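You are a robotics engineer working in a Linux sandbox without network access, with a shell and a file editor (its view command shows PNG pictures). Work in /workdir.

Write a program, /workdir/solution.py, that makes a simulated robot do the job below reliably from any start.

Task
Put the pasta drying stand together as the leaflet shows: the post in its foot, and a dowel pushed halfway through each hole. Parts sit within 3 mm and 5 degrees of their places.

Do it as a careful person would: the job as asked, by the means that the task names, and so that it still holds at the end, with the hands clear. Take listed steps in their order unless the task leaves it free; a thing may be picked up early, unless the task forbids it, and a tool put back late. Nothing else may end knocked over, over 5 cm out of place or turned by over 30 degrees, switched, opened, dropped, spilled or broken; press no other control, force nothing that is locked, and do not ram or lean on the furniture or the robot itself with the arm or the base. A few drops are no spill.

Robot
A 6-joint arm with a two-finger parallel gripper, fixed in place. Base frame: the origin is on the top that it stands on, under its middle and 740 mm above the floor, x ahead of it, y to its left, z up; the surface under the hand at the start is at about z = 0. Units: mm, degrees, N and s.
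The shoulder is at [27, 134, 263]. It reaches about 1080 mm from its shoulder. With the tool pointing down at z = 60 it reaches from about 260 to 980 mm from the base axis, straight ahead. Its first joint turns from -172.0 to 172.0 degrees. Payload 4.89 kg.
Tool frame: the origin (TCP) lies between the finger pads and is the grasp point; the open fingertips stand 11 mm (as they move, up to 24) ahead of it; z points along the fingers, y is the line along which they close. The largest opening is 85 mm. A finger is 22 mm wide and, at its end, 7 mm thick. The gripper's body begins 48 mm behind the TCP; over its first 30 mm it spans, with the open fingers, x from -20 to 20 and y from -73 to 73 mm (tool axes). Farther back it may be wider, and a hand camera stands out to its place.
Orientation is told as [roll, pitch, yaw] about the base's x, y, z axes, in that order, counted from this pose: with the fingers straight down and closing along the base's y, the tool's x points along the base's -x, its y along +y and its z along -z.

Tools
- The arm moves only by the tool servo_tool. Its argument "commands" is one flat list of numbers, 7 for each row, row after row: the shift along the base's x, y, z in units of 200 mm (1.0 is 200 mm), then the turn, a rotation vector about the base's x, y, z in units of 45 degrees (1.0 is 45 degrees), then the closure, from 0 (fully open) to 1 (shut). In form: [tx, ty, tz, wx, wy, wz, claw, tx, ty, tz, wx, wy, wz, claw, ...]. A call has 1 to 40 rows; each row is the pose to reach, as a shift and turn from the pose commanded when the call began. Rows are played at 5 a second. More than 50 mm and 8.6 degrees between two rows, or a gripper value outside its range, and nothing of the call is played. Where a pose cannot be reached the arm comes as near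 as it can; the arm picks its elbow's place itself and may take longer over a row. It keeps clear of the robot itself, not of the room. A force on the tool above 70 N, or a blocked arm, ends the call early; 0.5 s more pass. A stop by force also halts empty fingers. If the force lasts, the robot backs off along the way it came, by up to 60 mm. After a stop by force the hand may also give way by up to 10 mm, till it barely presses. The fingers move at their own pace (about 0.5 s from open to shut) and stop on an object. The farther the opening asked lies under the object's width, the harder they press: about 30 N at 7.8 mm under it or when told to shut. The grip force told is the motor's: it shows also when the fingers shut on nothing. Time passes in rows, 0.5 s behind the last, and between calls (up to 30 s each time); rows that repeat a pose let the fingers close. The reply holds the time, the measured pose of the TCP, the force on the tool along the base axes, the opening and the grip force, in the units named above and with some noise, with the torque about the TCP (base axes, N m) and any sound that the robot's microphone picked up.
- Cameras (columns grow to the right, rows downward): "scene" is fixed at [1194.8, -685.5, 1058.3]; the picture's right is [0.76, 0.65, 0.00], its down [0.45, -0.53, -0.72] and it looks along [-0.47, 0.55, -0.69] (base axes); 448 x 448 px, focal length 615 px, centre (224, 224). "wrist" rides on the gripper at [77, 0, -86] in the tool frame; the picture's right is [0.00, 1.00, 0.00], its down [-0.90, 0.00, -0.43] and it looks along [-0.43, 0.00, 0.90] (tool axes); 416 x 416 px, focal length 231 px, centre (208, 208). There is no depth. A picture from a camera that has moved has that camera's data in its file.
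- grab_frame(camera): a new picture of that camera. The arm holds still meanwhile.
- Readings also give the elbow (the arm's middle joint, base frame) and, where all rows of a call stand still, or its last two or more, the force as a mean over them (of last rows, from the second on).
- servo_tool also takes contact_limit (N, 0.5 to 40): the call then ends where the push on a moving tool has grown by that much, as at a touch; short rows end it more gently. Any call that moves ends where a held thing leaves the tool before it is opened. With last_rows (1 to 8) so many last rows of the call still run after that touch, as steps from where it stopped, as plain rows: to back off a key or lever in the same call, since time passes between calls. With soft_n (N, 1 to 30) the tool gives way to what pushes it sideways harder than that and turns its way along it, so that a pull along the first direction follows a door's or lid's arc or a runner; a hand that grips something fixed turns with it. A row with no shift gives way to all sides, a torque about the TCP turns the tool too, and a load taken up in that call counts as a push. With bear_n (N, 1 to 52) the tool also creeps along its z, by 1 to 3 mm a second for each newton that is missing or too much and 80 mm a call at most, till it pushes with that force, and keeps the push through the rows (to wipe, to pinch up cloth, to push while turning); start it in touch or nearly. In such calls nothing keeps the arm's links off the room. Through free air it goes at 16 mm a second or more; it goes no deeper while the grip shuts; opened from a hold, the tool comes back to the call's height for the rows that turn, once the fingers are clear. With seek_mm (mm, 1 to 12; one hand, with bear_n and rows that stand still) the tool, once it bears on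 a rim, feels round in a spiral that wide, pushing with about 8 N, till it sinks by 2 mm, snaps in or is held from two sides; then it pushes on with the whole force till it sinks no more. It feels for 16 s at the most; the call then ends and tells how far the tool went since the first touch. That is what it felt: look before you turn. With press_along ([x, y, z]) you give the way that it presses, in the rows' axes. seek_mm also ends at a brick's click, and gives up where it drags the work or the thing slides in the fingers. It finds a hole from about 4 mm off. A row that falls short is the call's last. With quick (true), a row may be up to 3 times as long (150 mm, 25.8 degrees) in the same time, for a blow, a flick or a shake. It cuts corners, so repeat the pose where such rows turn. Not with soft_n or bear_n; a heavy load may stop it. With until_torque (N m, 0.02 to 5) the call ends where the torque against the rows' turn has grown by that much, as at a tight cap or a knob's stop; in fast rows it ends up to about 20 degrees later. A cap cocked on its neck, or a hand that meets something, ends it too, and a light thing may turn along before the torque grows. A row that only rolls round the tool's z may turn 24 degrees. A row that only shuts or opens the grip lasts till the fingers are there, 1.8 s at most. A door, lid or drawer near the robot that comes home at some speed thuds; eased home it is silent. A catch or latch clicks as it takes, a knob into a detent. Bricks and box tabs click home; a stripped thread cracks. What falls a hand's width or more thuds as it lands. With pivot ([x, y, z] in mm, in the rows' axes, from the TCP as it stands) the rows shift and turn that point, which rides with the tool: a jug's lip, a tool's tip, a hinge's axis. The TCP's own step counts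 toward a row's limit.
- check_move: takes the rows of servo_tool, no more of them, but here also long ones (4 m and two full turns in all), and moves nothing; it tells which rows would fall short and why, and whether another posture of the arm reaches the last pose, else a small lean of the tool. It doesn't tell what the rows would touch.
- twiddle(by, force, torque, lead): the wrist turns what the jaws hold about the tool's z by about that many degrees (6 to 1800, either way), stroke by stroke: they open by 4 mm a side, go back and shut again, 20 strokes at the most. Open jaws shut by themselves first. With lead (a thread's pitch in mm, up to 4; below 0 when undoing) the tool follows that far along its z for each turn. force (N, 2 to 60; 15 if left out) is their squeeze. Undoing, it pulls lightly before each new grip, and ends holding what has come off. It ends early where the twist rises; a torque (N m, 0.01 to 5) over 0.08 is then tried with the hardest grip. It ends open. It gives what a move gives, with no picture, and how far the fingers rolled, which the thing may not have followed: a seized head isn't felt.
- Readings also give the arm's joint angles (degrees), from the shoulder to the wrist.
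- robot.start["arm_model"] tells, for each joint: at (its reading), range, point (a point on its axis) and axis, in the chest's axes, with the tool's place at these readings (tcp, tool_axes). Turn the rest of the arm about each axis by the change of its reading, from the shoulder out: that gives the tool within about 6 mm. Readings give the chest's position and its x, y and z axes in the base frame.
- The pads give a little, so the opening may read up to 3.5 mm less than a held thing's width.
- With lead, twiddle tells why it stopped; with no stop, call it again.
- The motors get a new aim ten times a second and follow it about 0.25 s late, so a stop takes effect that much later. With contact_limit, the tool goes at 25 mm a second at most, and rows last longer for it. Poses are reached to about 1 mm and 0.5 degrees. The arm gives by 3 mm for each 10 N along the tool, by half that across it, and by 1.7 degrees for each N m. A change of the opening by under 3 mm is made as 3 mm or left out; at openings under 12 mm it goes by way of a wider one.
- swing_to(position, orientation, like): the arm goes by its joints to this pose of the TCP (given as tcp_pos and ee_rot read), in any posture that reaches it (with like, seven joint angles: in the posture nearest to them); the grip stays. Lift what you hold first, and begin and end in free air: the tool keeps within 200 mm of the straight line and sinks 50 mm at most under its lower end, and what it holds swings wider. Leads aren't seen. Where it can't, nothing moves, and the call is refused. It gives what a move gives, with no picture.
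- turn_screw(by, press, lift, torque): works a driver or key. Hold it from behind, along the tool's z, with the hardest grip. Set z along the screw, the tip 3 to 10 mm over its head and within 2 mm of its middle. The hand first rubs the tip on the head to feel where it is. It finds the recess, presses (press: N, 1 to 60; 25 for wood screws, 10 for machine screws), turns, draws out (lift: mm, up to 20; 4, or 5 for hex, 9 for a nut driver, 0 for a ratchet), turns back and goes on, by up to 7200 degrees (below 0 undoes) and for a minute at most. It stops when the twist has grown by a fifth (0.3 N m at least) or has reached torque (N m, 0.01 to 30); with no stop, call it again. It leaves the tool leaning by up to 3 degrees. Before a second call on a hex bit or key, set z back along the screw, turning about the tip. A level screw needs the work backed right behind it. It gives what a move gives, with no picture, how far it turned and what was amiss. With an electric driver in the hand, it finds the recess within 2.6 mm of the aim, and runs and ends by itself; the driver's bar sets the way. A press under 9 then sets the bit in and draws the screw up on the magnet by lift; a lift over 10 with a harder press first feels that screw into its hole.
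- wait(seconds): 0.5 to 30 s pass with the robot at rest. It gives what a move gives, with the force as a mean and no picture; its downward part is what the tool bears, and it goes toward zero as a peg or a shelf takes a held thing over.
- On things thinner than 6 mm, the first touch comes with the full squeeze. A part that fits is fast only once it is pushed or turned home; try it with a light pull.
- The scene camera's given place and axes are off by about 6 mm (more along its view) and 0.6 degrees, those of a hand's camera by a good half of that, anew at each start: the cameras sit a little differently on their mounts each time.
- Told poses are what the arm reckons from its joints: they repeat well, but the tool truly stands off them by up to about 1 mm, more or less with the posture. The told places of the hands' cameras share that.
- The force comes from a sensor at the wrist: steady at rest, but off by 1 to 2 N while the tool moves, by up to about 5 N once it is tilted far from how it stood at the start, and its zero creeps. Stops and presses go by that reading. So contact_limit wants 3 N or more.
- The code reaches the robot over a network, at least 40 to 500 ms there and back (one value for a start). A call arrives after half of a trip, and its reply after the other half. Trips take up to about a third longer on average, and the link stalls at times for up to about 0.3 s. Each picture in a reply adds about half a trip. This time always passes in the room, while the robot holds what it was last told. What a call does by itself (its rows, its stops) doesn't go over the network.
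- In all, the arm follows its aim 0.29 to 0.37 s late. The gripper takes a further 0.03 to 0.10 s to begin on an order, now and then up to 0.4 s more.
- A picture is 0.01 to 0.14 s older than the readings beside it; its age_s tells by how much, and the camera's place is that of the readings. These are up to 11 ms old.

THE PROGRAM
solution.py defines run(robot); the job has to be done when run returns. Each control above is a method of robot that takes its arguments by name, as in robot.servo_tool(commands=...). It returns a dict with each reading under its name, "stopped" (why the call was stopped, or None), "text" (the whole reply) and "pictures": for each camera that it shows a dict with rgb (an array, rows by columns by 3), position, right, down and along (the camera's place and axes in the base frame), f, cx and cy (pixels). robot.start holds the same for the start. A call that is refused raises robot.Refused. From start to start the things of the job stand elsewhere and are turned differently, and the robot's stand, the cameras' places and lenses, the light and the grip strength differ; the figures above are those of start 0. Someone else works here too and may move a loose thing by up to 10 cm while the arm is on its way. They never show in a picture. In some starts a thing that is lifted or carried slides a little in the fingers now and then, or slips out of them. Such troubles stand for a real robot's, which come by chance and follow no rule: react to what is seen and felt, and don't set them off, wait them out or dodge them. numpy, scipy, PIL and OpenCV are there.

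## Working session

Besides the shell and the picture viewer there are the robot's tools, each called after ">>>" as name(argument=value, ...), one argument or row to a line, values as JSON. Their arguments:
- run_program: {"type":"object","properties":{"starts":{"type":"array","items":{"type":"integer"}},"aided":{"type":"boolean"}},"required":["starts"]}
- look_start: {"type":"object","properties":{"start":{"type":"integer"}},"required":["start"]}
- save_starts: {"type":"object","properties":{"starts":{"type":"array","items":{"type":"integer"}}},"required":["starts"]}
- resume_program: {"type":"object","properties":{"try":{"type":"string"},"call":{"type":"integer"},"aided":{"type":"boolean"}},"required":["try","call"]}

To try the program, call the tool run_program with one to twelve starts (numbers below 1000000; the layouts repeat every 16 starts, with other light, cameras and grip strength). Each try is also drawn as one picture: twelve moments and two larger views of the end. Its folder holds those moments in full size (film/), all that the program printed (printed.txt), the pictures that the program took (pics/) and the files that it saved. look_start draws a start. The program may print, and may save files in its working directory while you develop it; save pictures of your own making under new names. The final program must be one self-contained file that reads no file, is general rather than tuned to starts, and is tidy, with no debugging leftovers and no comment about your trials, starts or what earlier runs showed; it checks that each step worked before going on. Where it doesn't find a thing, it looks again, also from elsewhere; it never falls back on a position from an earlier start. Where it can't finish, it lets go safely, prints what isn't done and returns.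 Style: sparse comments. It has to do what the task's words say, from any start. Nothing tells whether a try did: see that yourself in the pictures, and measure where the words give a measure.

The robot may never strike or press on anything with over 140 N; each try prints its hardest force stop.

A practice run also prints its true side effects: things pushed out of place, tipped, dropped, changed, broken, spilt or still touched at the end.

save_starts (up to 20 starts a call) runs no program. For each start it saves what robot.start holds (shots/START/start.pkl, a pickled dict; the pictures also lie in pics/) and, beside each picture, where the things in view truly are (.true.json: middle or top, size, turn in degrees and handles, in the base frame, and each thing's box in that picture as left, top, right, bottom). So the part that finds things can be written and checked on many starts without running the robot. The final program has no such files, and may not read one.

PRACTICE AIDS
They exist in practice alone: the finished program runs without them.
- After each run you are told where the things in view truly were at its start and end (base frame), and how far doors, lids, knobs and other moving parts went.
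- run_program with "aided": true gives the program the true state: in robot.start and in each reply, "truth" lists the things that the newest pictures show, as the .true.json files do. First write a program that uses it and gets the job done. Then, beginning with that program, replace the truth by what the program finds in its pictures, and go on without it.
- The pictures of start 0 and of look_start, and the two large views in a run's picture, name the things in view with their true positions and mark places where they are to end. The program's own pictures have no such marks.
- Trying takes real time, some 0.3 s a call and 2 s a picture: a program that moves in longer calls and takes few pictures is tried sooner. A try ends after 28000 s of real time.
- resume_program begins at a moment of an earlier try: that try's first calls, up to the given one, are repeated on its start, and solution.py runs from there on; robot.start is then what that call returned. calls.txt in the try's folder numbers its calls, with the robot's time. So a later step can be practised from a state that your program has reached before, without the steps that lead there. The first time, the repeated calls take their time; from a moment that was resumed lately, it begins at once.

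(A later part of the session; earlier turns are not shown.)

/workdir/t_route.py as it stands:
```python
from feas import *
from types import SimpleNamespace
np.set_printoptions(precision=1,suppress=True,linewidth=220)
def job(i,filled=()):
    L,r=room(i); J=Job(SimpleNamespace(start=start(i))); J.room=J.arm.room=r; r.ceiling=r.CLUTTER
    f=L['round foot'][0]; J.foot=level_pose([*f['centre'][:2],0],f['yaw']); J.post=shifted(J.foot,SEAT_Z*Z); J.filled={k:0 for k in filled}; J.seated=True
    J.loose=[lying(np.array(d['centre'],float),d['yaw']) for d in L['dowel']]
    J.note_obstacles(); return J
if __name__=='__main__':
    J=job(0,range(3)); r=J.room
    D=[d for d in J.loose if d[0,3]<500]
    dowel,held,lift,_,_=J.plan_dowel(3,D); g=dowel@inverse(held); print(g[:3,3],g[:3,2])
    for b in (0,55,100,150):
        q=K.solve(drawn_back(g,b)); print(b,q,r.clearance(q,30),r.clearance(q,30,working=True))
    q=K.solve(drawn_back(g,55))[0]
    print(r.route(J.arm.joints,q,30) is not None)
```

```bash
cd /workdir && sed -n 1,360p src/p7_job.py
```

```text
def rod_frame(T, flip):
    """A frame with x along a rod, or against it, and z as nearly upward as can be."""
    x = T[:3, 2] * (-1 if flip else 1)
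    y = unit(np.cross(Z if abs(x[2]) < 0.9 else X, x))
    return np.column_stack([x, y, np.cross(x, y)])


def dowel_in(hole, depth, pitch=0.0, roll=0.0, yaw=0.0):
    """A dowel on the x axis of a hole's frame, its tip this far past the post's axis and dipping by pitch."""
    line_frame = hole @ pose(rotation=turn(yaw * Z) @ turn(pitch * Y) @ turn(roll * X))
    return line_frame @ lying((depth - DOWEL_HALF) * X, 0)


def dowel_hold(lean, tip, ahead=15.0):
    """A dowel's pose in the tool frame, with its tip this far from the fingers."""
    R = hand_turn(0, lean)
    return inverse(pose(-ahead * R[:, 2], R)) @ lying((tip - DOWEL_HALF) * X, 0)


def force_limit(height):
    """A level push at this height that neither slides nor tips the stand."""
    return min(1.5, 290 / height)


class Job:
    # Ways to hold a dowel: the tool's lean, the length ahead of the fingers, how near they can come to the post's axis.
    GRIPS = ((25, 178, 48), (20, 145, 55), (12, 105, 70))
    EASY_ROLLS, STEEP_ROLLS = (0, 8, -8, 16, -16), (24, -24, 32, -32, 40, -40)
    SHOULDER_SWEEP = 232.0
    # The post's pivot in the socket, and the play in degrees of the post there and of a dowel in its hole.
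    PIVOT_Z, PLAY, DROOP = 15.0, 2.0, 1.5

    def __init__(self, robot):
        self.arm = Arm(robot)
        self.room = self.arm.room
        self.foot = self.post = self.clutter = self.way_back = None
        self.seated = False
        self.loose = []
        self.filled = {}

    def persist(self, name, step, *args, tries=5):
        for self.arm.failures in range(tries):
            try:
                step(*args)
                self.arm.failures = 0
                return True
            except Trouble as trouble:
                print("%s: %s" % (name, trouble))
                self.let_go()
        self.arm.failures = 0
        return False

    def note_obstacles(self, filled=None):
        upright = self.post is not None and self.post[2, 2] > 0.9
        self.room.rods = [(*rod_ends(self.post, POST_HALF - 15), POST_R)] if upright else []
        self.room.rods += [(*rod_ends(self.post @ dowel_in(hole_pose(k), DOWEL_HALF + offset), DOWEL_HALF), DOWEL_R)
                           for k, offset in (self.filled if filled is None else filled).items()]

    # Finding things

    def rise(self, middle):
        arm = self.arm
        up = max(0.0, 380 - arm.goal[2, 3]) * Z
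        for inward in (0, 0.3, 0.6):
            T = shifted(arm.goal, up + inward * up[2] * unit((middle - arm.goal[:3, 3]) * (1, 1, 0)))
            if self.room.clearance(arm.kin.solve(T), arm.width)[0] > 12:
                break
        arm.slide(T, step=40)

    def look_down(self, q1, radius, yaw):
        """A picture from high up, with the first joint as near to q1 as is free."""
        arm = self.arm
        for q1 in np.linspace(max(q1, -103), max(arm.joints[0], -103), 12):
            position = arm.kin.base * (1, 1, 0) + radius * heading(q1) + arm.kin.side_wrist * heading(q1 + 90) + 480 * Z
            T = pose(position, hand_turn(q1 + yaw, -10))
            if self.room.clearance(arm.kin.solve(T), arm.width)[0] > 50:
                arm.travel(T)
                break
        view = arm.look()
        view.set_mount(arm.mount, 14)
        return view

    def look_round(self, middle):
        arm = self.arm
        way = (middle - arm.kin.base)[:2]
        q1 = azimuth(way) - np.degrees(np.arcsin(min(1, arm.kin.side_wrist / np.linalg.norm(way))))
        arm.set_opening(FULL_OPENING)
        return [self.look_down(q1 + arm.room.random.uniform(-5, 5) * arm.failures, radius, yaw + arm.whim() / 3)
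                for radius, yaw in ((520, 135), (720, 45), (720, -45), (520, -135))]

    def survey(self):
        """Finds the parts and what stands in the way, and learns how the hand's camera sits."""
        arm, room = self.arm, self.room
        scene = arm.overview()
        middle = scene.point_at(scene.centre, 0)
        score, foot = spot_foot([scene], middle, 700)
        middle = foot if score > 0.5 else middle
        self.rise(middle)
        views = [self.look_down(arm.joints[0], radius, yaw) for radius, yaw in ((470, 95), (560, 150))]
        room.leaflet = find_leaflet(views, arm.kin.base)
        views += self.look_round(middle)
        score, middle = spot_foot(views, middle, 600)
        if score < 0.6:
            raise Trouble("the foot was not found")
        mount, self.foot, _ = fit_mount(views, arm.mount, middle)
        for view in views:
            view.set_mount(mount, 14)
        room.leaflet = find_leaflet(views, middle)
        self.post = find_post(views, middle, 800)
        if room.leaflet is None or self.post is None:
            raise Trouble("the leaflet or the post was not found")
        room.wall, room.ceiling = spot_wall(views, middle, room.leaflet), room.CLUTTER
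        self.note_obstacles()
        self.make_room()
        self.calibrate()
        for view in views:
            view.set_mount(arm.mount, 4)
        self.loose, self.clutter = spot_dowels(views, middle, 800), spot_grey(views, middle, 520)

    def make_room(self):
        """Eases the leaflet back where its corner stands in the way of the arm's shoulder."""
        arm, room = self.arm, self.room
        for _ in range(3):
            radii = np.linalg.norm((place(room.leaflet, LEAFLET_TOP) - arm.kin.base)[:, :2], axis=1)
            if radii.min() > self.SHOULDER_SWEEP - 5:
                return
            back, options = room.leaflet[:3, 1], []
            for along, lean, roll in itertools.product((150, 125, 100), (15, 25), np.arange(-45, 46, 9)):
                R = hand_turn(azimuth(back), lean, roll)
                point = place(room.leaflet, (along * (-1, 1)[np.argmin(radii)], 65, 110))
                touch = pose(point - fingertip(0) * R[:, 2], R)
                way = [shifted(touch, 40 * Z - 40 * back), shifted(touch, -35 * back)]
                options.append((room.work_cost(way, 0) + (150 - along) / 5 + abs(roll) / 9, way + [touch]))
            way = cheapest(options)
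            if way is None:
                raise Trouble("the leaflet is in the way of the arm")
            arm.set_opening(0)
            arm.travel(way[0])
            arm.slide(way[1])
            arm.slide(shifted(way[2], min(55, self.SHOULDER_SWEEP - radii.min() - 4) * back), step=5, contact_limit=15)
            arm.slide(way[0])
            arm.set_opening(FULL_OPENING)
            leaflet = find_leaflet([self.look_down(arm.joints[0], 520, yaw) for yaw in (95, 150)], arm.kin.base)
            if leaflet is None:
                raise Trouble("the leaflet was not found again")
            room.leaflet = leaflet
        raise Trouble("the leaflet stays in the way of the arm")

    def calibrate(self):
        arm = self.arm
        middle, views = self.foot[:3, 3] * (1, 1, 0), []
        out = azimuth(middle - arm.kin.base)
        for yaw, lean, distance, spot in ((-110, -10, 330, (0, 0.25)), (-80, 0, 300, (0.5, -0.3)), (-50, 15, 230, (0, -0.4)),
                                          (-10, -30, 300, (-0.5, -0.3)), (30, -10, 200, (0, -0.4)), (60, -20, 300, (0.5, -0.4)),
                                          (100, 12, 300, (-0.5, -0.3)), (130, -25, 320, (0, 0.25))):
            try:
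                views.append(arm.look_at(middle + FOOT_TOP * Z, distance + np.array([0, 60, 130]),
                                         out + yaw + np.array([-15, 0, 15]), (lean, -10), spot))
            except Trouble:
                continue
        if len(views) < 5:
            raise Trouble("too few views of the foot")
        mount, foot, share = fit_mount(views, arm.mount, spot_foot(views, middle, 250)[1])
        if share < 0.85:
            raise Trouble("the views of the foot disagree")
        arm.mount, self.foot = mount, foot

    def locate_foot(self, view):
        """Follows the foot in a view; True if it has moved."""
        model = DISC if self.seated else FOOT
        foot, share = fit_resting(model, [view], self.foot, (5, 3, 2), roll=0 if self.seated else 3)
        if share < 0.6:
            middle = spot_foot([view], self.foot[:3, 3], 280)[1]
            middle = fit_resting(DISC, [view], level_pose(middle, 0), (10, 6, 3))[0][:3, 3]
            foot, share = fit_resting(model, [view], spot_socket([view], middle), (4, 2, 2), roll=5)
            if share < 0.5:
                raise Trouble("the foot was not found")
        moved = np.linalg.norm((foot - self.foot)[:2, 3])
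        if moved > 2 or abs(turn_between(self.foot, foot)[2]) > 2.5:
            self.foot = foot
        return moved > 5

    # Taking and letting go

    def take(self, grasp, lift, width):
        arm = self.arm
        arm.slide(drawn_back(grasp, 35))
        if not arm.slide(grasp, step=5, contact_limit=6):
            raise Trouble("the fingers met something")
        opening = arm.opening
        arm.set_opening(0)
        if abs(arm.width - width + 1) > 3:
            raise Trouble("the fingers closed on nothing, or on something else")
        self.way_back = ([grasp] + lift, opening)
        if not arm.slide(*lift, step=12):
            raise Trouble("it did not come up")

    def release(self, opening, distance=60):
        arm = self.arm
        arm.set_opening(opening)
        arm.load = self.way_back = None
        ways = [drawn_back(arm.goal, distance), shifted(arm.goal, distance * Z), drawn_back(arm.goal, distance / 3)]
        free = [T for T in ways if self.room.work_cost([arm.goal, T], opening) < np.inf]
        arm.slide((free + ways[-1:])[0], step=15)

    def let_go(self):
        """Lays down what is held where it came from, and gets the fingers clear."""
        arm = self.arm
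        if self.way_back is not None and arm.width > 5:
            way, opening = self.way_back
            try:
                arm.travel(way[-1])
            except Trouble:
                way = [shifted(arm.goal, -arm.goal[2, 3] * Z)]
            arm.slide(*way[::-1], step=5, contact_limit=4)
            self.release(opening)
        elif arm.opening < FULL_OPENING:
            self.release(max(arm.opening, arm.width + 14))

    def grip_in_place(self, options, opening):
        """Shuts the fingers at the end of the cheapest way, which begins with two poses. Returns that way."""
        arm = self.arm
        way = cheapest(options, lambda way: arm.can_travel(way[0], opening))
        if way is None:
            raise Trouble("no way to reach it")
        arm.set_opening(opening)
        arm.travel(way[0])
        if not arm.slide(way[1], step=5, contact_limit=3):
            raise Trouble("the fingers met something")
        arm.set_opening(0)
        return way

    # The post

    def locate_post(self):
        for _ in range(3):
            if self.post is not None:
                self.note_obstacles()
                middle = self.post[:3, 3]
                self.arm.set_opening(FULL_OPENING)
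                if self.post[2, 2] > 0.9:
                    view = self.arm.look_at(middle + 20 * Z, (290, 350, 430), leans=(25, 15, 35, 0))
                else:
                    view = self.arm.look_at(middle, (270, 330, 420), leans=(-10, -25, 5))
                self.post = find_post([view], middle, 300)
                if self.post is not None:
                    self.note_obstacles()
                    return view
            self.post = find_post(self.look_round(self.foot[:3, 3]), self.foot[:3, 3], 800)
        raise Trouble("the post was not found")

    def seat_for(self, held):
        """The cheapest tool pose that has the held post in the socket, and its cost."""
        options = []
        for yaw in (0, 90, 180, 270):
            T = level_pose(np.append(self.foot[:2, 3], SEAT_Z), azimuth(self.foot[:3, 0]) + yaw) @ inverse(held)
            way = [shifted(T, 75 * Z), T, drawn_back(T, 60)]
            effort = self.room.effort(self.arm.joints, np.nan_to_num(self.arm.kin.solve(T)[0]))
            options.append((self.room.work_cost(way, 50) + effort / 200, T))
        return min(options, key=lambda pair: pair[0])

    def post_grasps(self, things):
        """(cost, grasp) for each way to get the fingers round the post, cheapest first. Best is a lean to the knob."""
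        post, options = self.post, []
        standing = post[2, 2] > 0.9
        things = things[rod_distance(things, *(rod_ends(post, POST_HALF) * (1, 1, 0) + [0 * Z, Z])) > POST_R + 2]
        things = things[np.linalg.norm((things - post[:3, 3])[:, :2], axis=1) < 220]
        things = np.vstack([things + z * Z for z in (8, 18, 28)])
        for along, slant, yaw, roll in itertools.product((40, 20, 0, 60, -25, 85, -55, -90), (45, 35, 25, 12, -5, -22, -40),
                                                         (0, 180), np.arange(0, 360, 20) if standing else np.arange(-21, 22, 7)):
            lean = slant if yaw else -slant
            grasp = grip_pose(place(post, along * Z), rod_frame(post, False) @ hand_turn(yaw, lean, roll), 8, 46)
            if grasp is not None and lean < 30:
                cost = abs(along - 20) / 8 + max(0, abs(along) - 50) / 3 + (45 - abs(slant)) / 2 + yaw / 30
                cost += 6 * max(0, 6 - finger_gap(grasp, 46, things)) + (0 if standing else abs(roll) / 2)
                options.append((cost + self.arm.whim(), grasp))
        return sorted(options, key=lambda pair: pair[0])

    def handy_place(self, things, held):
        """A tool pose that lays the held post on free table, where it is easily taken again, or None."""
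        room, options = self.room, []
        steps, near = np.arange(-360, 361, 30), cKDTree(things[:, :2])
        for x, y, yaw in itertools.product(steps, steps, range(0, 360, 20)):
            post = pose(self.foot[:3, 3] + (x, y, POST_R), turn(yaw * Z) @ self.post[:3, :3])
            axis = np.linspace(*rod_ends(post, POST_HALF), 15)
            gap = near.query(axis[:, :2], distance_upper_bound=70)[0].min()
            if (gap > 38 and place(inverse(room.wall), axis)[:, 1].min() > 100 - TABLE_DEPTH
                    and room.fixed_distances(np.vstack([axis, axis + 30 * Z])).min() > 38):
                again = [grip_pose(place(post, 30 * Z), rod_frame(post, False) @ hand_turn(0, lean), 8, 46)
                         for lean in (-35, -12)]
                costs = [room.work_cost([drawn_back(T, 80), T, lifted(T)], 46) for T in [post @ inverse(held)] + again]
                cost = costs[0] + min(costs[1], costs[2] + 8) + max(0, 60 - gap) + np.hypot(x, y) / 50 + abs(wrap(yaw)) / 30
                options.append((cost + self.arm.whim(), post @ inverse(held)))
        return cheapest(options, lambda T: self.arm.can_travel(lifted(T), 34, rod_spheres(held, POST_HALF, POST_R)))

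    def plan_post(self, view):
        """A grasp of the post, and None if it suits the foot, or else a tool pose that lays the post down elsewhere."""
        things = [self.clutter, spot_grey([view], self.post[:3, 3], 220), self.foot[:3, 3] + FOOT_R * heading(np.arange(360.0))]
        things = np.vstack(things + [np.linspace(*rod_ends(T, DOWEL_HALF), 60) for T in self.loose]) * (1, 1, 0)
        self.room.rods, direct, free = [], (60, None), []
        for cost, grasp in self.post_grasps(things):
            if cost < direct[0]:
                cost += self.room.work_cost([drawn_back(grasp, 80), grasp, lifted(grasp)], 46)
                free.append((cost, grasp))
            if cost < direct[0]:
                direct = min(direct, (cost + self.seat_for(inverse(grasp) @ self.post)[0], grasp), key=lambda pair: pair[0])
        grasp, aside = direct[1], None
        if grasp is None and self.post[2, 2] < 0.9:
            grasp = cheapest(free, lambda grasp: self.arm.can_travel(drawn_back(grasp, 80), 46))
            aside = None if grasp is None else self.handy_place(things, inverse(grasp) @ self.post)
        self.note_obstacles()
        if direct[1] is None and aside is None:
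            raise Trouble("no way to take the post")
        return grasp, aside

    def take_post(self):
        """Returns the post's pose in the tool frame."""
        arm = self.arm
        for _ in range(3):
            view = self.locate_post()
            grasp, aside = self.plan_post(view)
            held = inverse(grasp) @ self.post
            arm.set_opening(46 if self.post[2, 2] < 0.9 else 60)
            arm.travel(drawn_back(grasp, 80))
            near = arm.look()
            post, share = fit_resting(POST, [near], self.post, (6, 3, 2), roll=3)
            if share < 0.45 or np.linalg.norm((post - self.post)[:3, 3]) > 8:
                raise Trouble("the post is not where it was")
            self.post = fit(POST, [view, near], post, post, (1, 1, 1, 0.3, 0.3, 3), (3, 2))[0]
            grasp = self.post @ inverse(held)
            self.room.rods = []
            self.take(grasp, [lifted(grasp)], 2 * POST_R)
            arm.load = rod_spheres(held, POST_HALF, POST_R)
            if aside is None:
                return held
            arm.travel(lifted(aside))
            self.post, self.way_back = aside @ held, ([aside, lifted(aside)], 46)
            self.let_go()
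        raise Trouble("the post lies awkwardly")

    def look_at_held_post(self, view, held):
        """The hold as the picture shows it. Unless the post has slid, only its roll is taken from there."""
        T = view.tool @ held
        seen, share = fit(POST, [view], T, pose(view.tool[:3, 3], T[:3, :3]), (2, 2, 4, 2, 2, 4), (14, 7, 4, 2))
        if share < 0.3:
            raise Trouble("the post has shifted in the fingers")
        view.hide([place(seen, shape) for shape in POST.solids], 3)
        if np.linalg.norm(rod_ends(seen, POST_HALF) - rod_ends(T, POST_HALF), axis=1).max() < 5.5:
            seen = T @ level_pose((0, 0, 0), turn_between(T, seen) @ T[:3, 2])
        return inverse(view.tool) @ seen

    def lower_post(self, seat):
        """Lowers the tenon into the socket, feeling for it if need be; True if the post's shoulder rests on the foot."""
        arm = self.arm
        arm.slide(shifted(seat, 34 * Z))
        arm.slide(shifted(seat, 30 * Z))
        if arm.slide(shifted(seat, -8 * Z), step=2.5, contact_limit=4):
            return False
```

```bash
cd /workdir && sed -n 361,700p src/p7_job.py
```

```text
        if arm.tool[2, 3] - seat[2, 3] > 15:
            arm.bear([arm.goal] * 5, 9, seek_mm=6)
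        if 4 < arm.tool[2, 3] - seat[2, 3] < 25:
            arm.bear([turned(arm.goal, twist * Z, self.foot[:3, 3]) for twist in (0, 1, 2, 3, 3, 1, -1, -2, -3, -3, -1, 0, 0)], 7)
        return abs(arm.tool[2, 3] - seat[2, 3]) < 6

    def seat_post(self):
        arm = self.arm
        held = self.take_post()
        for miss in range(6):
            if miss % 2 == 0:
                view = arm.look_at(self.foot[:3, 3] + FOOT_TOP * Z, (300, 360, 440), leans=(-25, -10, 5))
                held = self.look_at_held_post(view, held)
                self.locate_foot(view)
            cost, seat = self.seat_for(held)
            if cost == np.inf:
                raise Trouble("no way to bring the post to the foot")
            target = seat @ held
            arm.travel(shifted(seat, 60 * Z))
            held = self.look_at_held_post(arm.look(), held)
            if self.lower_post(target @ inverse(held)):
                break
            arm.slide(shifted(seat, 60 * Z))
        else:
            raise Trouble("the tenon did not go into the socket")
        self.release(52)
        self.post, self.seated = target, True
        self.note_obstacles()
        try:
            self.check_stand((0, 3))
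        except Trouble:
            self.seated = False
            raise

    def check_stand(self, holes):
        """Looks across these holes, and measures the foot, the post and every dowel in sight."""
        arm, views = self.arm, []
        arm.set_opening(FULL_OPENING if arm.load is None else 0)
        for k in holes:
            hole = self.post @ hole_pose(k)
            yaws = azimuth(hole[:3, 0]) + np.add.outer([90, 270], [0, -15, 15, -30, 30]).ravel()
            middle = place(hole, self.filled.get(k, 0) * 0.6 * X) * (1, 1, 0.5) + 70 * Z
            views.append(arm.look_at(middle, (340, 400, 470), yaws, (5, -10, 20)))
            moved = self.locate_foot(views[-1])
            self.post = level_pose(np.append(self.foot[:2, 3], SEAT_Z), azimuth(self.post[:3, 0]))
            if moved:
                self.post = spot_holes(views[-1:], self.post, self.filled)[1]
            self.note_obstacles()
        self.foot = fit_resting(DISC, views, self.foot, (3, 2))[0]
        post = level_pose(np.append(self.foot[:2, 3], SEAT_Z), azimuth(self.post[:3, 0]))
        pivot = level_pose(np.append(self.foot[:2, 3], self.PIVOT_Z), 0)
        post, share = fit(SEATED_POST, views, post, pivot, (0.3, 0.3, 0.3, 0.5, 0.5, 1), (7, 4, 2))
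        if share < (0.1 if self.filled else 0.4) or abs(post[2, 3] - SEAT_Z) > 3:
            raise Trouble("the post is not seated in the foot")
        self.post = post
        self.note_obstacles()
        return views

    def tilt(self):
        return np.degrees(np.arccos(min(1.0, self.post[2, 2])))

    def straighten_post(self):
        """Sets a post that has stuck at a slant upright, by shutting the fingers on its knob over the foot's middle."""
        arm, options = self.arm, []
        for flip, lean in itertools.product((90, -90), (0, 15, -15, 30, -30)):
            R = hand_turn(azimuth(self.post[:3, 2]) + flip, lean)
            grasp = pose(np.append(self.foot[:2, 3], SEAT_Z + KNOB) - 16 * R[:, 2], R)
            way = [drawn_back(grasp, 45), grasp]
            options.append((self.room.work_cost(way, 60) + abs(lean) / 2 + arm.whim(), way))
        self.grip_in_place(options, 60)
        self.release(60)

    # The dowels

    def hole_frame(self, k, side):
        hole = self.post @ hole_pose(k)
        return level_pose(hole[:3, 3], azimuth(hole[:3, 0]) + side)

    def aim_pose(self, k, held, side, roll):
        return dowel_in(shifted(self.hole_frame(k, side), -6 * Z), -60, self.PLAY, roll) @ inverse(held)

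    def plan_insertion(self, k, held, depth, start=None):
        """(side, roll) from which a dowel held like this can be brought to that depth, or None."""
        load, options = rod_spheres(held, DOWEL_HALF, DOWEL_R), []
        for side, roll in itertools.product((0, 180), (0, 12, -12, 24, -24)):
            end = dowel_in(self.hole_frame(k, side), depth, self.PLAY, roll) @ inverse(held)
            way = [self.aim_pose(k, held, side, roll), end, drawn_back(end, 60)]
            options.append((self.room.work_cost(way, 10, load) + abs(roll) / 2 + self.arm.whim(), (side, roll)))
        return cheapest(options, lambda entry: self.arm.can_travel(self.aim_pose(k, held, *entry), 10, load, start))

    def pick_options(self, dowel, lean, tip, rolls):
        """(cost, (grasp, the dowel's pose in the tool frame, the way up)) for each free way to take a dowel."""
        arm, room = self.arm, self.room
        others = [np.linspace(*rod_ends(T, DOWEL_HALF), 40) for T in self.loose if np.linalg.norm((T - dowel)[:3, 3]) > 15]
        for flip, roll in itertools.product((False, True), rolls):
            R = rod_frame(dowel, flip)
            point = dowel[:3, 3] + (DOWEL_HALF - tip) * R[:, 0]
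            floor = REST_SPINE if point[2] > 15 and abs(roll) < 30 else 1.5
            grasp = grip_pose(point, R @ hand_turn(0, lean, roll), 15, NARROW, floor)
            if grasp is None or finger_gap(grasp, NARROW, np.reshape(others, (-1, 3))) < DOWEL_R + 2:
                continue
            held = dowel_hold(lean, tip, (point - grasp[:3, 3]) @ grasp[:3, 2])
            above = arm.kin.solve(drawn_back(grasp, 55))[0]
            gap = room.clearance(above, NARROW)[0]
            cost = room.work_cost([drawn_back(grasp, 55), grasp], NARROW) if gap > 6 else np.inf
            if cost < np.inf:
                cost += max(0, 25 - gap) + abs(roll) + room.effort(arm.joints, above) / 150 + arm.whim()
                out = R[:, 0] * np.sign(R[:, 0] @ (point - arm.kin.base)) * (1, 1, 0)
                for draw, height in itertools.product((0, 50, 100), (75, 45)):
                    lift = [shifted(grasp, draw * a * out + b * Z) for a, b in ((0, 22), (1, 24), (1, height))]
                    extra = room.work_cost(lift, 10, rod_spheres(held, DOWEL_HALF, DOWEL_R))
                    if extra < np.inf:
                        yield cost + extra + draw / 20 - height / 10, (grasp, held, lift)

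    def hardest_first(self, dowels):
        """The dowels, led by those for which a full stand would leave the fewest grips."""
        self.note_obstacles(dict.fromkeys(range(len(HOLES)), 0))
        ease = [sum(any(self.pick_options(T, lean, tip, self.EASY_ROLLS)) for lean, tip, _ in self.GRIPS)
                + self.arm.whim() / 6 for T in dowels]
        self.note_obstacles()
        return [dowels[i] for i in np.argsort(ease, kind="stable")]

    def plan_dowel(self, k, dowels):
        """(grasp, hold, way up, way into the hole, depth allowed) for the first dowel that can be brought to hole k."""
        ways = [(*grip, self.EASY_ROLLS) for grip in self.GRIPS] + [(*grip, self.STEEP_ROLLS) for grip in self.GRIPS[:0:-1]]
        for dowel, (lean, tip, nearest, rolls) in itertools.product(dowels, ways):
            pick = cheapest(self.pick_options(dowel, lean, tip, rolls),
                            lambda pick: self.arm.can_travel(drawn_back(pick[0], 55), NARROW))
            entry = pick and self.plan_insertion(k, pick[1], tip - nearest, pick[2][-1])
            if entry:
                return (*pick, entry, tip - nearest)
        return None

    def locate_dowel(self, k):
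        """The plan for a loose dowel that has just been seen from close by."""
        arm, searched = self.arm, 0
        arm.set_opening(FULL_OPENING)
        while searched < 3:
            plan = self.plan_dowel(k, self.hardest_first(self.loose))
            if plan is None:
                views, searched = self.look_round(self.foot[:3, 3]), searched + 1
                self.loose = [T for z in (REST_Z, DOWEL_R) for T in spot_dowels(views, self.foot[:3, 3], 850, z)]
                continue
            middle = (plan[0] @ plan[1])[:3, 3]
            view = arm.look_at(middle, (320, 390, 470))
            view.hide(self.screens(), 4)
            seen = sorted(find_dowels(view, middle, 280), key=lambda T: np.linalg.norm(T[:3, 3] - middle))
            self.loose = [T for T in self.loose if np.linalg.norm(T[:3, 3] - middle) > 15
                          and all(rod_distance(T[:3, 3], *rod_ends(S, DOWEL_HALF)) > 25 for S in seen)]
            self.loose += seen
            plan = self.plan_dowel(k, seen)
            if plan is not None:
                return plan
            searched += 0.5
        raise Trouble("no loose dowel was found within reach")

    def screens(self):
        """The shapes that may hide a loose dowel."""
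        shapes = [place(self.post @ dowel_in(hole_pose(k), DOWEL_HALF + off), DOWEL_SHAPE) for k, off in self.filled.items()]
        return shapes + [place(self.post, shape) for shape in SEATED_POST.solids] + [box_corners(*np.linspace(*PLATE, 6).T)]

    def push(self, hole, held, roll, depth, end):
        """Slides the held dowel through the hole in short steps, giving way where it binds. Returns the depth reached.
        The post leans with the dowel's drag, so the dowel dips as much and overshoots by the post's play."""
        arm, sense = self.arm, np.sign(end - depth)
        stop = end + sense * (hole[2, 3] - self.PIVOT_Z) * np.radians(self.PLAY)
        slants = [(self.PLAY, 0), (self.PLAY, 0), (3.2, 0), (0.8, 0), (self.PLAY, 1.8), (self.PLAY, -1.8)]

        def tool(depth, pitch, yaw):
            return dowel_in(hole, depth, sense * pitch, roll, yaw) @ inverse(held)

        zero = arm.force()
        arm.slide(tool(depth, *slants[0]), step=4)
        while depth != stop:
            step = 10 if depth < 30 else 16
            ahead = stop if abs(stop - depth) <= step + 2 else depth + sense * step
            free = arm.slide(tool(ahead, *slants[0]), step=step / 2)
            if arm.width < 5:
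                return depth
            felt = (arm.force() - zero) @ hole[:3, :3]
            if depth > 0:
                hole = hole @ pose((0, 0.8, 0.8) * np.clip(felt - np.clip(felt, -0.4, 0.4), -1, 1))
            if free and -sense * felt[0] < force_limit(hole[2, 3]):
                depth = ahead
                continue
            if depth < -5 or len(slants) == 1:
                arm.slide(tool(depth, *slants[0]), step=5)
                return depth
            slants.pop(0)
            arm.slide(tool(depth, *slants[0]), step=4)
        arm.slide(tool(end, 0, slants[0][1]), step=4)
        return end

    def aim(self, k, held, side, roll):
        """Holds the dowel before hole k and measures both in one picture. Returns the hole's frame and the hold."""
        arm = self.arm
        arm.travel(self.aim_pose(k, held, side, roll))
        view = arm.look()
        frame = pose(place(view.tool, 15 * Z), (view.tool @ held)[:3, :3])
        guesses = [turned(view.tool @ held, tilt * frame[:3, 1], frame[:3, 3]) @ pose(slip * Z)
                   for tilt in (0, 4, -4, 8) for slip in (0, -4, 4, -8, 8)]
        dowel, share = fit_any(HELD_DOWEL, [view], guesses, frame, (1, 0.5, 3, 0.3, 1.5, 0.01), (10, 5, 3, 2))
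        if share < 0.6:
            raise Trouble("the dowel has shifted in the fingers")
        view.hide([place(dowel, DOWEL_SHAPE)], 3)
        pivot = pose(np.append(self.foot[:2, 3], self.PIVOT_Z), self.hole_frame(k, side)[:3, :3])
        post, _ = fit(SEATED_POST, [view], self.post, pivot, (0.05, 1, 1, 0.5, 0.02, 0.05), (7, 4, 2))
        hole = level_pose((post @ hole_pose(k))[:3, 3], azimuth(pivot[:3, 0]))
        return hole if shows_hole(view, hole) else None, inverse(view.tool) @ dowel

    def take_dowel(self, k):
        """Returns the dowel's pose in the tool frame, the way into hole k and the depth that it allows."""
        arm = self.arm
        grasp, held, lift, entry, reach = self.locate_dowel(k)
        dowel = grasp @ held
        arm.set_opening(NARROW)
        arm.travel(drawn_back(grasp, 55))
        frame = level_pose(dowel[:3, 3], azimuth(dowel[:3, 2]))
        seen, share = fit(HELD_DOWEL, [arm.look()], dowel, frame, (1, 5, 0.1, 0.01, 0.01, 1), (8, 4, 2))
        shift = (seen - dowel)[:3, 3]
        if share < 0.5 or np.linalg.norm(shift) > 8:
            raise Trouble("the dowel is not where it was")
        self.take(shifted(grasp, shift), [shifted(T, shift) for T in lift], 2 * DOWEL_R)
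        arm.load = rod_spheres(held, DOWEL_HALF, DOWEL_R)
        return dowel, held, entry, reach

    def insert_dowel(self, k):
        arm = self.arm
        dowel, held, (side, roll), reach = self.take_dowel(k)
        end = reach - 5 if reach < DOWEL_HALF else DOWEL_HALF
        for dy, dz in ((0, 0), (0, -1), (0, 1.5), (1.2, 0), (-1.2, 0)):
            hole, held = self.aim(k, held, side, roll)
            if hole is None:
                self.check_stand([k])
                side, roll = self.plan_insertion(k, held, reach) or (side, roll)
                continue
            hole = hole @ pose((0, dy, dz))
            arm.slide(dowel_in(hole, -24, self.PLAY, roll) @ inverse(held), step=12)
            depth = self.push(hole, held, roll, -24, end)
            if depth > 25:
                break
            if arm.width < 5:
                raise Trouble("the dowel slipped out of the fingers")
            arm.slide(*[dowel_in(hole, d, -1.5, roll) @ inverse(held) for d in (depth - 4, -25, -60)], step=6)
        else:
            raise Trouble("the dowel did not go into the hole")
        self.loose = [T for T in self.loose if np.linalg.norm((T - dowel)[:3, 3]) > 15]
        self.leave_dowel(k, side, depth)

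    def leave_dowel(self, k, side, depth):
        self.release(NARROW)
        self.filled[k] = (depth - DOWEL_HALF) * (1 if side == 0 else -1)
        self.note_obstacles()

    def droop(self, offset):
        return self.DROOP * np.sign(offset) * (abs(offset) > POST_R)

    def measure_dowel(self, k, views):
        """Learns how far off the middle the dowel in hole k sits; False if its ends were not seen."""
        hole = self.post @ hole_pose(k)
        guess = dowel_in(shifted(hole, -0.3 * Z), DOWEL_HALF + self.filled[k], self.droop(self.filled[k]))
        dowel = fit(DOWEL, views, guess, hole, (0.01, 0.1, 0.1, 0.01, 0.05, 1), (5, 3, 2))[0]
        shift, ends = find_ends(views, dowel, 40)
        if ends > 0.7:
            self.filled[k] = place(inverse(hole) @ dowel, shift * Z)[0]
            self.note_obstacles()
        return ends > 0.7

    def shift_dowel(self, k):
        """Takes the dowel in hole k by one end and slides it to the middle."""
        options, nearest = [], 95 if k < max(self.filled) else 55
        for side, lean, tip, roll in itertools.product((0, 180), (20, 5), (240, 215, 190), (0, 12, -12, 24, -24)):
            hole, off = self.hole_frame(k, side), self.filled[k] * (1 if side == 0 else -1)
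            held, depth = dowel_hold(lean, tip), DOWEL_HALF + off
            grasp = dowel_in(hole, depth, self.droop(off), roll) @ inverse(held)
            end = dowel_in(hole, DOWEL_HALF, 0, roll) @ inverse(held)
            if tip - max(depth, DOWEL_HALF) > nearest:
                cost = self.room.work_cost([drawn_back(grasp, 50), grasp, end, drawn_back(end, 50)], NARROW)
                cost += abs(roll) / 2 + (240 - tip) / 10 + 3 * (off > 0) + self.arm.whim()
                options.append((cost, (drawn_back(grasp, 50), grasp, (hole, held, roll, depth), side)))
        *_, slide, side = self.grip_in_place(options, NARROW)
        if self.arm.width < 5:
            raise Trouble("the fingers closed on nothing")
        self.leave_dowel(k, side, self.push(*slide, DOWEL_HALF))

    def centre_dowel(self, k):
        for _ in range(5):
            if not self.measure_dowel(k, self.check_stand([k])):
                raise Trouble("the dowel was not seen in its hole")
            if abs(self.filled[k]) < 1.3:
                return
            self.shift_dowel(k)
        raise Trouble("the dowel does not stay centred")

    def fill_hole(self, k):
        if k not in self.filled:
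            self.insert_dowel(k)
        self.centre_dowel(k)

    def finish(self):
        for _ in range(3):
            views = self.check_stand((1, 4))
            if self.tilt() > 0.7:
                self.straighten_post()
                continue
            off = [k for k in self.filled if not self.measure_dowel(k, views) or abs(self.filled[k]) > 2]
            if not off:
                return
            for k in off:
                self.centre_dowel(k)
        raise Trouble("the stand does not stay true")

    def do(self):
        """Returns what is not done."""
        if not self.persist("looking round", self.survey, tries=3):
            return ["everything"]
        if not self.persist("post", self.seat_post, tries=7):
            return ["the post", "all dowels"]
        undone = ["dowel %d" % (k + 1) for k in range(len(HOLES)) if not self.persist("dowel %d" % (k + 1), self.fill_hole, k)]
        if not self.persist("last check", self.finish, tries=3):
            undone.append("the last check")
        return undone


def run(robot):
    job = Job(robot)
    try:
        undone = job.do()
    except robot.Refused as refusal:
        undone = ["the rest of the job (%s)" % refusal]
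    job.let_go()
    print("Not done: " + ", ".join(undone) if undone else "The stand is assembled.")
```

```bash
cd /workdir && ls runs | tail -30; for r in runs/025_start82 runs/025_start73 runs/025_start78; do echo == $r; grep -n -A14 "> lower_post" $r/out.txt | cut -c1-200 | head -70; done
```

```text
014_start36
014_start37
015_start38
015_start39
015_start40
015_start41
015_start42
015_start43
015_start44
016_start45
016_start46
016_start47
016_start48
016_start49
016_start50
016_start51
017_start50
018_start50
019_start50
020_start48
021_start48
022_start48
023_start58
023_start65
023_start66
024_start65
025_start71
025_start73
025_start78
025_start82
== runs/025_start82
28:  > lower_post [] #46 90s
29-    #47 [ 104.2 -586.   195.7] F [-0.4 -2.   0.8] w 33.6 T [-0.07, 0.03, 0.08]
30-    #48 [ 105.  -586.8  192.4] F [-0.3 -2.1  0.4] w 33.6 T [0.03, 0.01, 0.11]
31-    #49 STOP stopped in row 6: the force on the tool changed by as much as was asked; the commanded pose now lies on the row's line, as far along as the tool got ['tcp_pos: [104.7, -586.8, 183.0]',
32-    #50 [  98.9 -585.9  182.4] F [-0.4 -2.1  9. ] w 34.0 T [-0.4, -0.5, -0.08]
33-    #51 [  97.5 -584.7  181.6] F [ 0.1 -2.8  6. ] w 34.0 T [-0.2, -0.05, -0.18]
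34-    = False
35-  > look_at_held_post [] #54 133s
36-    fit POST [54] share 0.64 moved [-0.7  0.4  0.9] [-0.4  0.9  3.5] ERR [-0.4  0.5  1.1] yaw 172.0/-149.8 true 172.0 tilt 0.8 true 1
37:  > lower_post [] #54 133s
38-    #55 [ 103.7 -585.8  195.6] F [-0.2 -1.9  0.8] w 34.0 T [-0.07, 0.08, 0.13]
39-    #56 [ 103.7 -585.6  191.7] F [ 0.2 -2.1  1.7] w 34.0 T [-0.1, 0.14, 0.16]
40-    #57 STOP stopped in row 6: the force on the tool changed by as much as was asked; the commanded pose now lies on the row's line, as far along as the tool got ['tcp_pos: [104.0, -585.3, 184.9]',
41-    #58 [  98.8 -588.6  184.1] F [-0.3 -1.8  8.9] w 33.6 T [-0.01, 0.03, 0.15]
42-    #59 [  99.3 -588.   184. ] F [-1.1 -2.6  5.8] w 33.6 T [-0.17, 0.09, 0.07]
43-    = False
44-  > look_at_held_post [] #62 182s
45-    fit POST [62] share 0.68 moved [-2. -1.  1.] [-1.4  1.3  6. ] ERR [ 1.3 -0.6 -1.9] yaw 72.0/-29.8 true 72.0 tilt 68.3 true 67
46-  fit FOOT [62] share 0.88 moved [-3.4  1.1 -0. ] [-0.  -0.   0.5] ERR [-0.   0.9 -0.2] yaw -11.2/-101.4 true 80.0 tilt 0.0 true 0
47-  > look_at_held_post [] #64 191s
48-    fit POST [64] share 0.69 moved [-0.   0.8  0.1] [-0.5  0.1  1.5] ERR [0.4 1.3 0.4] yaw 170.4/-93.0 true 168.0 tilt 0.8 true 1
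49:  > lower_post [] #64 191s
50-    #65 [  98.7 -584.2  195. ] F [ 0.1 -2.2  0.8] w 33.6 T [0.0, 0.15, 0.19]
51-    #66 [  98.2 -584.9  190.6] F [-0.2 -1.6  1.1] w 33.6 T [-0.08, 0.14, 0.1]
52-    #67 STOP stopped in row 7: the force on the tool changed by as much as was asked; the commanded pose now lies on the row's line, as far along as the tool got ['tcp_pos: [97.6, -584.6, 181.5]', 
53-    #68 STOP stopped in row 5: it sank and bears again, or is held from two sides; the commanded pose is now the measured one ['tcp_pos: [95.5, -587.1, 166.1]', 'ft_force: [-0.4, -0.9, 1.8]', 'mean
54-    #69 [  95.2 -587.3  162.9] F [-0.4 -1.   2.1] w 33.6 T [-0.03, 0.04, -0.12]
55-    = True
56-  > release [52] #69 217s
57-  > check_stand [(0, 3)] #71 221s
58-    fit DISC [74] share 0.90 moved [-1.5 -3.9 -0. ] [-0. -0. -0.] ERR [-0.2 -0.7 -0.2] yaw -11.2/-101.7 true 79.0 tilt 0.0 true 0
59-    fit DISC [76] share 0.94 moved [-0.7  0.3 -0. ] [-0. -0.  0.] ERR [-0.9 -0.3 -0.2] yaw -11.2/-102.0 true 79.0 tilt 0.0 true 0
60-    fit DISC [74, 76] share 0.92 moved [-0.3  0.1 -0. ] [-0. -0. -0.] ERR [-0.5 -0.5 -0.3] yaw -11.2/-102.4 true 79.0 tilt 0.0 true 0
61-    fit SEATED_POST [74, 76] share 0.93 moved [-0.   0.2 -0.1] [-0.1  0.1  0. ] ERR [-0.3 -0.1 -0.6] yaw 168.9/45.4 true 169.0 tilt 0.1 true 0
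62-> fill_hole [0] #76 229s
63-  > insert_dowel [0] #76 229s
== runs/025_start73
42:  > lower_post [] #61 136s
43-    #62 [ 151.5 -532.2  205.5] F [ 1.3 -2.1 -2.7] w 33.7 T [0.13, 0.14, -0.27]
44-    #63 [ 151.7 -532.2  201.8] F [ 1.6 -1.9 -3.1] w 33.7 T [0.13, 0.19, -0.27]
45-    #64 STOP stopped in row 4: the force on the tool changed by as much as was asked; the commanded pose now lies on the row's line, as far along as the tool got ['tcp_pos: [152.1, -532.9, 196.2]',
46-    #65 [ 146.4 -535.6  195. ] F [ 0.7 -1.2  4.9] w 33.7 T [0.36, -0.04, -0.31]
47-    #66 [ 146.  -534.8  194.8] F [0.  0.2 4.9] w 33.7 T [0.39, 0.18, -0.24]
48-    = False
49-  > look_at_held_post [] #69 174s
50-    fit POST [69] share 0.46 moved [-0.8 -2.1  2.2] [2.9 0.6 5.8] ERR [-1.9  0.2  2.9] yaw -89.7/-177.4 true -90.0 tilt 2.9 true 3
51:  > lower_post [] #69 174s
52-    #70 [ 153.7 -533.4  202.3] F [ 1.  -2.1 -2.5] w 33.7 T [0.12, 0.05, -0.29]
53-    #71 [ 153.6 -533.3  199.3] F [ 1.3 -1.8 -2.6] w 33.7 T [0.1, 0.11, -0.25]
54-    #72 STOP stopped in row 4: the force on the tool changed by as much as was asked; the commanded pose now lies on the row's line, as far along as the tool got ['tcp_pos: [153.3, -533.4, 194.8]',
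55-    #73 STOP stopped in row 5: it sank and bears again, or is held from two sides; the commanded pose is now the measured one ['tcp_pos: [151.1, -535.8, 171.7]', 'ft_force: [1.0, -1.5, -0.2]', 'mea
56-    = True
57-  > release [52] #73 192s
58-  > check_stand [(0, 3)] #75 196s
59-    fit DISC [78] share 0.89 moved [-0.  -2.6 -0. ] [-0.  0. -0.] ERR [ 0.  -0.8 -0.4] yaw -5.3/-136.9 true 84.0 tilt 0.0 true 0
60-    fit DISC [80] share 0.94 moved [ 0.   0.1 -0. ] [-0. -0. -0.] ERR [ 0.1 -0.6 -0.4] yaw -5.3/-137.1 true 84.0 tilt 0.0 true 0
61-    fit DISC [78, 80] share 0.91 moved [ 0.   0.1 -0. ] [-0.  0. -0.] ERR [ 0.1 -0.7 -0.4] yaw -5.3/-137.1 true 84.0 tilt 0.0 true 0
62-    fit SEATED_POST [78, 80] share 0.94 moved [-0.3  0.2 -0. ] [-0.1 -0.1  0. ] ERR [-0.4 -0.3 -0.5] yaw -95.3/132.9 true -96.0 tilt 0.1 true 0
63-> fill_hole [0] #80 202s
64-  > insert_dowel [0] #80 202s
65-    > take_dowel [0] #80 202s
== runs/025_start78
85:  > lower_post [] #102 193s
86-    #103 [ 541.3 -296.3  158.2] F [ 3.4 -1.6 -1. ] w 33.6 T [0.07, -0.13, -0.26]
87-    #104 [ 541.2 -296.3  154.5] F [ 3.3 -1.9 -0.6] w 33.6 T [0.09, -0.18, -0.33]
88-    #105 STOP stopped in row 6: the force on the tool changed by as much as was asked; the commanded pose now lies on the row's line, as far along as the tool got ['tcp_pos: [541.3, -296.3, 145.0]'
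89-    #106 [ 545.3 -292.5  144.3] F [ 3.  -1.6  7.2] w 33.3 T [-0.16, 0.19, -0.28]
90-    #107 [ 546.6 -292.6  143.7] F [ 3.  -3.8  8.3] w 33.3 T [-0.22, 0.01, -0.4]
91-    = False
92-  > look_at_held_post [] #110 231s
93-    fit POST [110] share 0.45 moved [-1.5 -0.6  2.2] [-2.4 -1.4  8.6] ERR [ 0.4 -0.3  0.9] yaw -102.2/8.2 true -99.0 tilt 2.7 true 2
94:  > lower_post [] #110 231s
95-    #111 [ 541.4 -297.8  155.5] F [ 3.  -1.2 -1.1] w 33.3 T [0.05, -0.07, -0.16]
96-    #112 [ 541.3 -297.8  151.4] F [ 3.  -1.3 -0.9] w 33.3 T [0.05, -0.12, -0.15]
97-    #113 STOP stopped in row 6: the force on the tool changed by as much as was asked; the commanded pose now lies on the row's line, as far along as the tool got ['tcp_pos: [541.0, -297.2, 142.9]'
98-    #114 STOP stopped in row 5: it sank and bears again, or is held from two sides; the commanded pose is now the measured one ['tcp_pos: [541.1, -300.0, 122.1]', 'ft_force: [3.1, -0.9, 1.4]', 'mea
99-    = True
100-  > release [52] #114 252s
101-  > check_stand [(0, 3)] #116 256s
102-    fit DISC [119] share 0.87 moved [-1.  -1.1 -0. ] [-0.  0.  0.] ERR [-0.4  0.1 -0.5] yaw -21.1/-137.8 true -20.0 tilt 0.0 true 0
103-    fit DISC [121] share 0.95 moved [-0.7 -2.  -0. ] [-0.  0.  0.] ERR [-0.5 -0.8 -0.5] yaw -21.1/-138.0 true -20.0 tilt 0.0 true 0
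104-    fit DISC [119, 121] share 0.91 moved [-0.2  0.5 -0. ] [0. 0. 0.] ERR [-0.5 -0.2 -0.6] yaw -21.1/-137.5 true -20.0 tilt 0.0 true 0
105-    fit SEATED_POST [119, 121] share 0.90 moved [ 0.2  0.3 -0. ] [-0.1  0.2  0. ] ERR [-0.9  0.3 -0.5] yaw -111.1/27.9 true -110.0 tilt 0.2 true 0
106-> fill_hole [0] #121 264s
107-  > insert_dowel [0] #121 264s
108-    > take_dowel [0] #121 264s
```

```bash
cd /workdir && cat sim.py; cat ov.py; cat offs.py
```

```text
import sys,time,itertools
from feas import *
from t_route import job
import full as F
from scipy.spatial.transform import Rotation
np.set_printoptions(precision=0,suppress=True,linewidth=220)
class V:
    def __init__(s,a): s.tool=a.tool
    def hide(s,*a): pass
    def without(s,*a): return s
    def set_mount(s,*a): pass
def play(self,poses,learn=.5,**o):
    poses=list(poses); q=self.kin.solve(poses); S['rows']+=len(poses)
    if np.isnan(q).any(): print('   NAN in play',[f.function for f in __import__('inspect').stack(0)[1:4]]); q=q[~np.isnan(q).any(1)]
    if len(q)==0: return False
    T=poses[-1]; self.goal=T
    self.reply=dict(self.reply,**{'tcp_pos':T[:3,3],'ee_rot':Rotation.from_matrix(T[:3,:3]@DOWN).as_euler('xyz',degrees=True),'joint angles':np.insert(q[-1],2,0),'grip_width':max(self.opening,9.6),'stopped':None,'ft_force':[0,0,0]})
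    return True
S=dict(rows=0)
Arm.play=play; Arm.look=lambda s:V(s)
F.fit=lambda m,v,T,*a,**k:(T,1.0); F.shows_hole=lambda *a:True; F.find_ends=lambda *a:(0,1.0)
for i in map(int,sys.argv[1:]):
    J=job(i); t=time.time(); S['rows']=0; J.arm.room.random=np.random.default_rng(int(time.time()))
    if i in(10,14):
        r=np.linalg.norm((place(J.room.leaflet,LEAFLET_TOP)-K.base)[:,:2],axis=1).min(); J.room.leaflet=shifted(J.room.leaflet,{10:16,14:68}[i]*J.room.leaflet[:3,1])
    ALL=list(J.loose); F.find_dowels=lambda v,m,h:[T for T in ALL if np.linalg.norm(T[:3,3]-m)<150 and not any(np.linalg.norm((T-U)[:3,3])<5 for U in used)]
    F.spot_dowels=lambda *a:[T for T in ALL if not any(np.linalg.norm((T-U)[:3,3])<5 for U in used)]
    used=[]; out=[]; td=Job.take_dowel
    def take(k):
        r=td(J,k); S['last']=r; return r
    J.take_dowel=take
    for k in range(len(ALL)):
        ok=J.persist('d%d'%k,J.fill_hole,k,tries=3)
        if ok: used.append(S['last'][0]); out.append('%s/%d'%(S['last'][2],S['last'][3]))
        else: out.append('FAIL')
        if ok and k==2:
            for off in (4,-4):
                J.filled[k]=off; J.persist('c%d'%k,J.centre_dowel,k,tries=2)
    print("  dowels done %.0fs"%(time.time()-t),flush=True)
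    for k in list(J.filled):
        for off in (3,-3):
            J.filled[k]=off; J.persist('c%d'%k,J.centre_dowel,k,tries=2)
    P=J.post
    for a in (0,90,180,270): J.post=turned(P,2*heading(a),J.foot[:3,3]); J.persist('straighten',J.straighten_post,tries=2)
    J.post=P; J.persist('finish',J.finish,tries=2)
    print('L',i,*out,'rows',S['rows'],'%.0fs'%(time.time()-t),flush=True)
import sys
from dbg import *
import full as F
def load(run):
    d=pickle.load(open(run+'/log.pkl','rb'))
    V={}
    for n,p,m,t,o in d['log']:
        V[n]=(p,m,t,o)
    return d,V
def view(V,n,mount=None):
    p,m,t,o=V[n]; v=View(p,m if mount is None else mount,t,o); v.truth=p.get('truth'); return v
if __name__=='__main__':
    d,V=load(sys.argv[1]); ims=[]
    for a in sys.argv[2:]:
        n=int(a); v=view(V,n)
        items={}
        for f in d['fits']:
            if n in f[1] and not any(x.startswith('find_') for x in f[8]): items[f[0]]=(getattr(F,f[0]),f[6])
        ims.append(draw(v,list(items.values())))
    save(ims,min(2,len(ims)))
import sys,pickle,numpy as np
d=pickle.load(open(sys.argv[1]+'/log.pkl','rb')); last=None; foot=None
for n,p,m,t,o in d['log']:
    tr=p.get('truth') or []
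    f=[x for x in tr if x['name']=='round foot']; po=[x for x in tr if x['name']=='drilled post']
    if f: foot=np.array(f[0]['centre'][:2],float)
    if foot is None: continue
    s='foot %s'%foot+(' post %s tilt %s'%(np.array(po[0]['centre'][:2])-foot,po[0]['tilt']) if po else '')
    for x in sorted([x for x in tr if x['name']=='dowel' and x['centre'][2]>100 and np.linalg.norm(x['centre'][:2]-foot)<125],key=lambda x:x['centre'][2]):
        u=np.array([np.cos(np.radians(x['yaw'])),np.sin(np.radians(x['yaw']))])
        s+=' | z%d %.1f'%(x['centre'][2],(x['centre'][:2]-foot)@u)
    if s!=last: print(n,s)
    last=s
```

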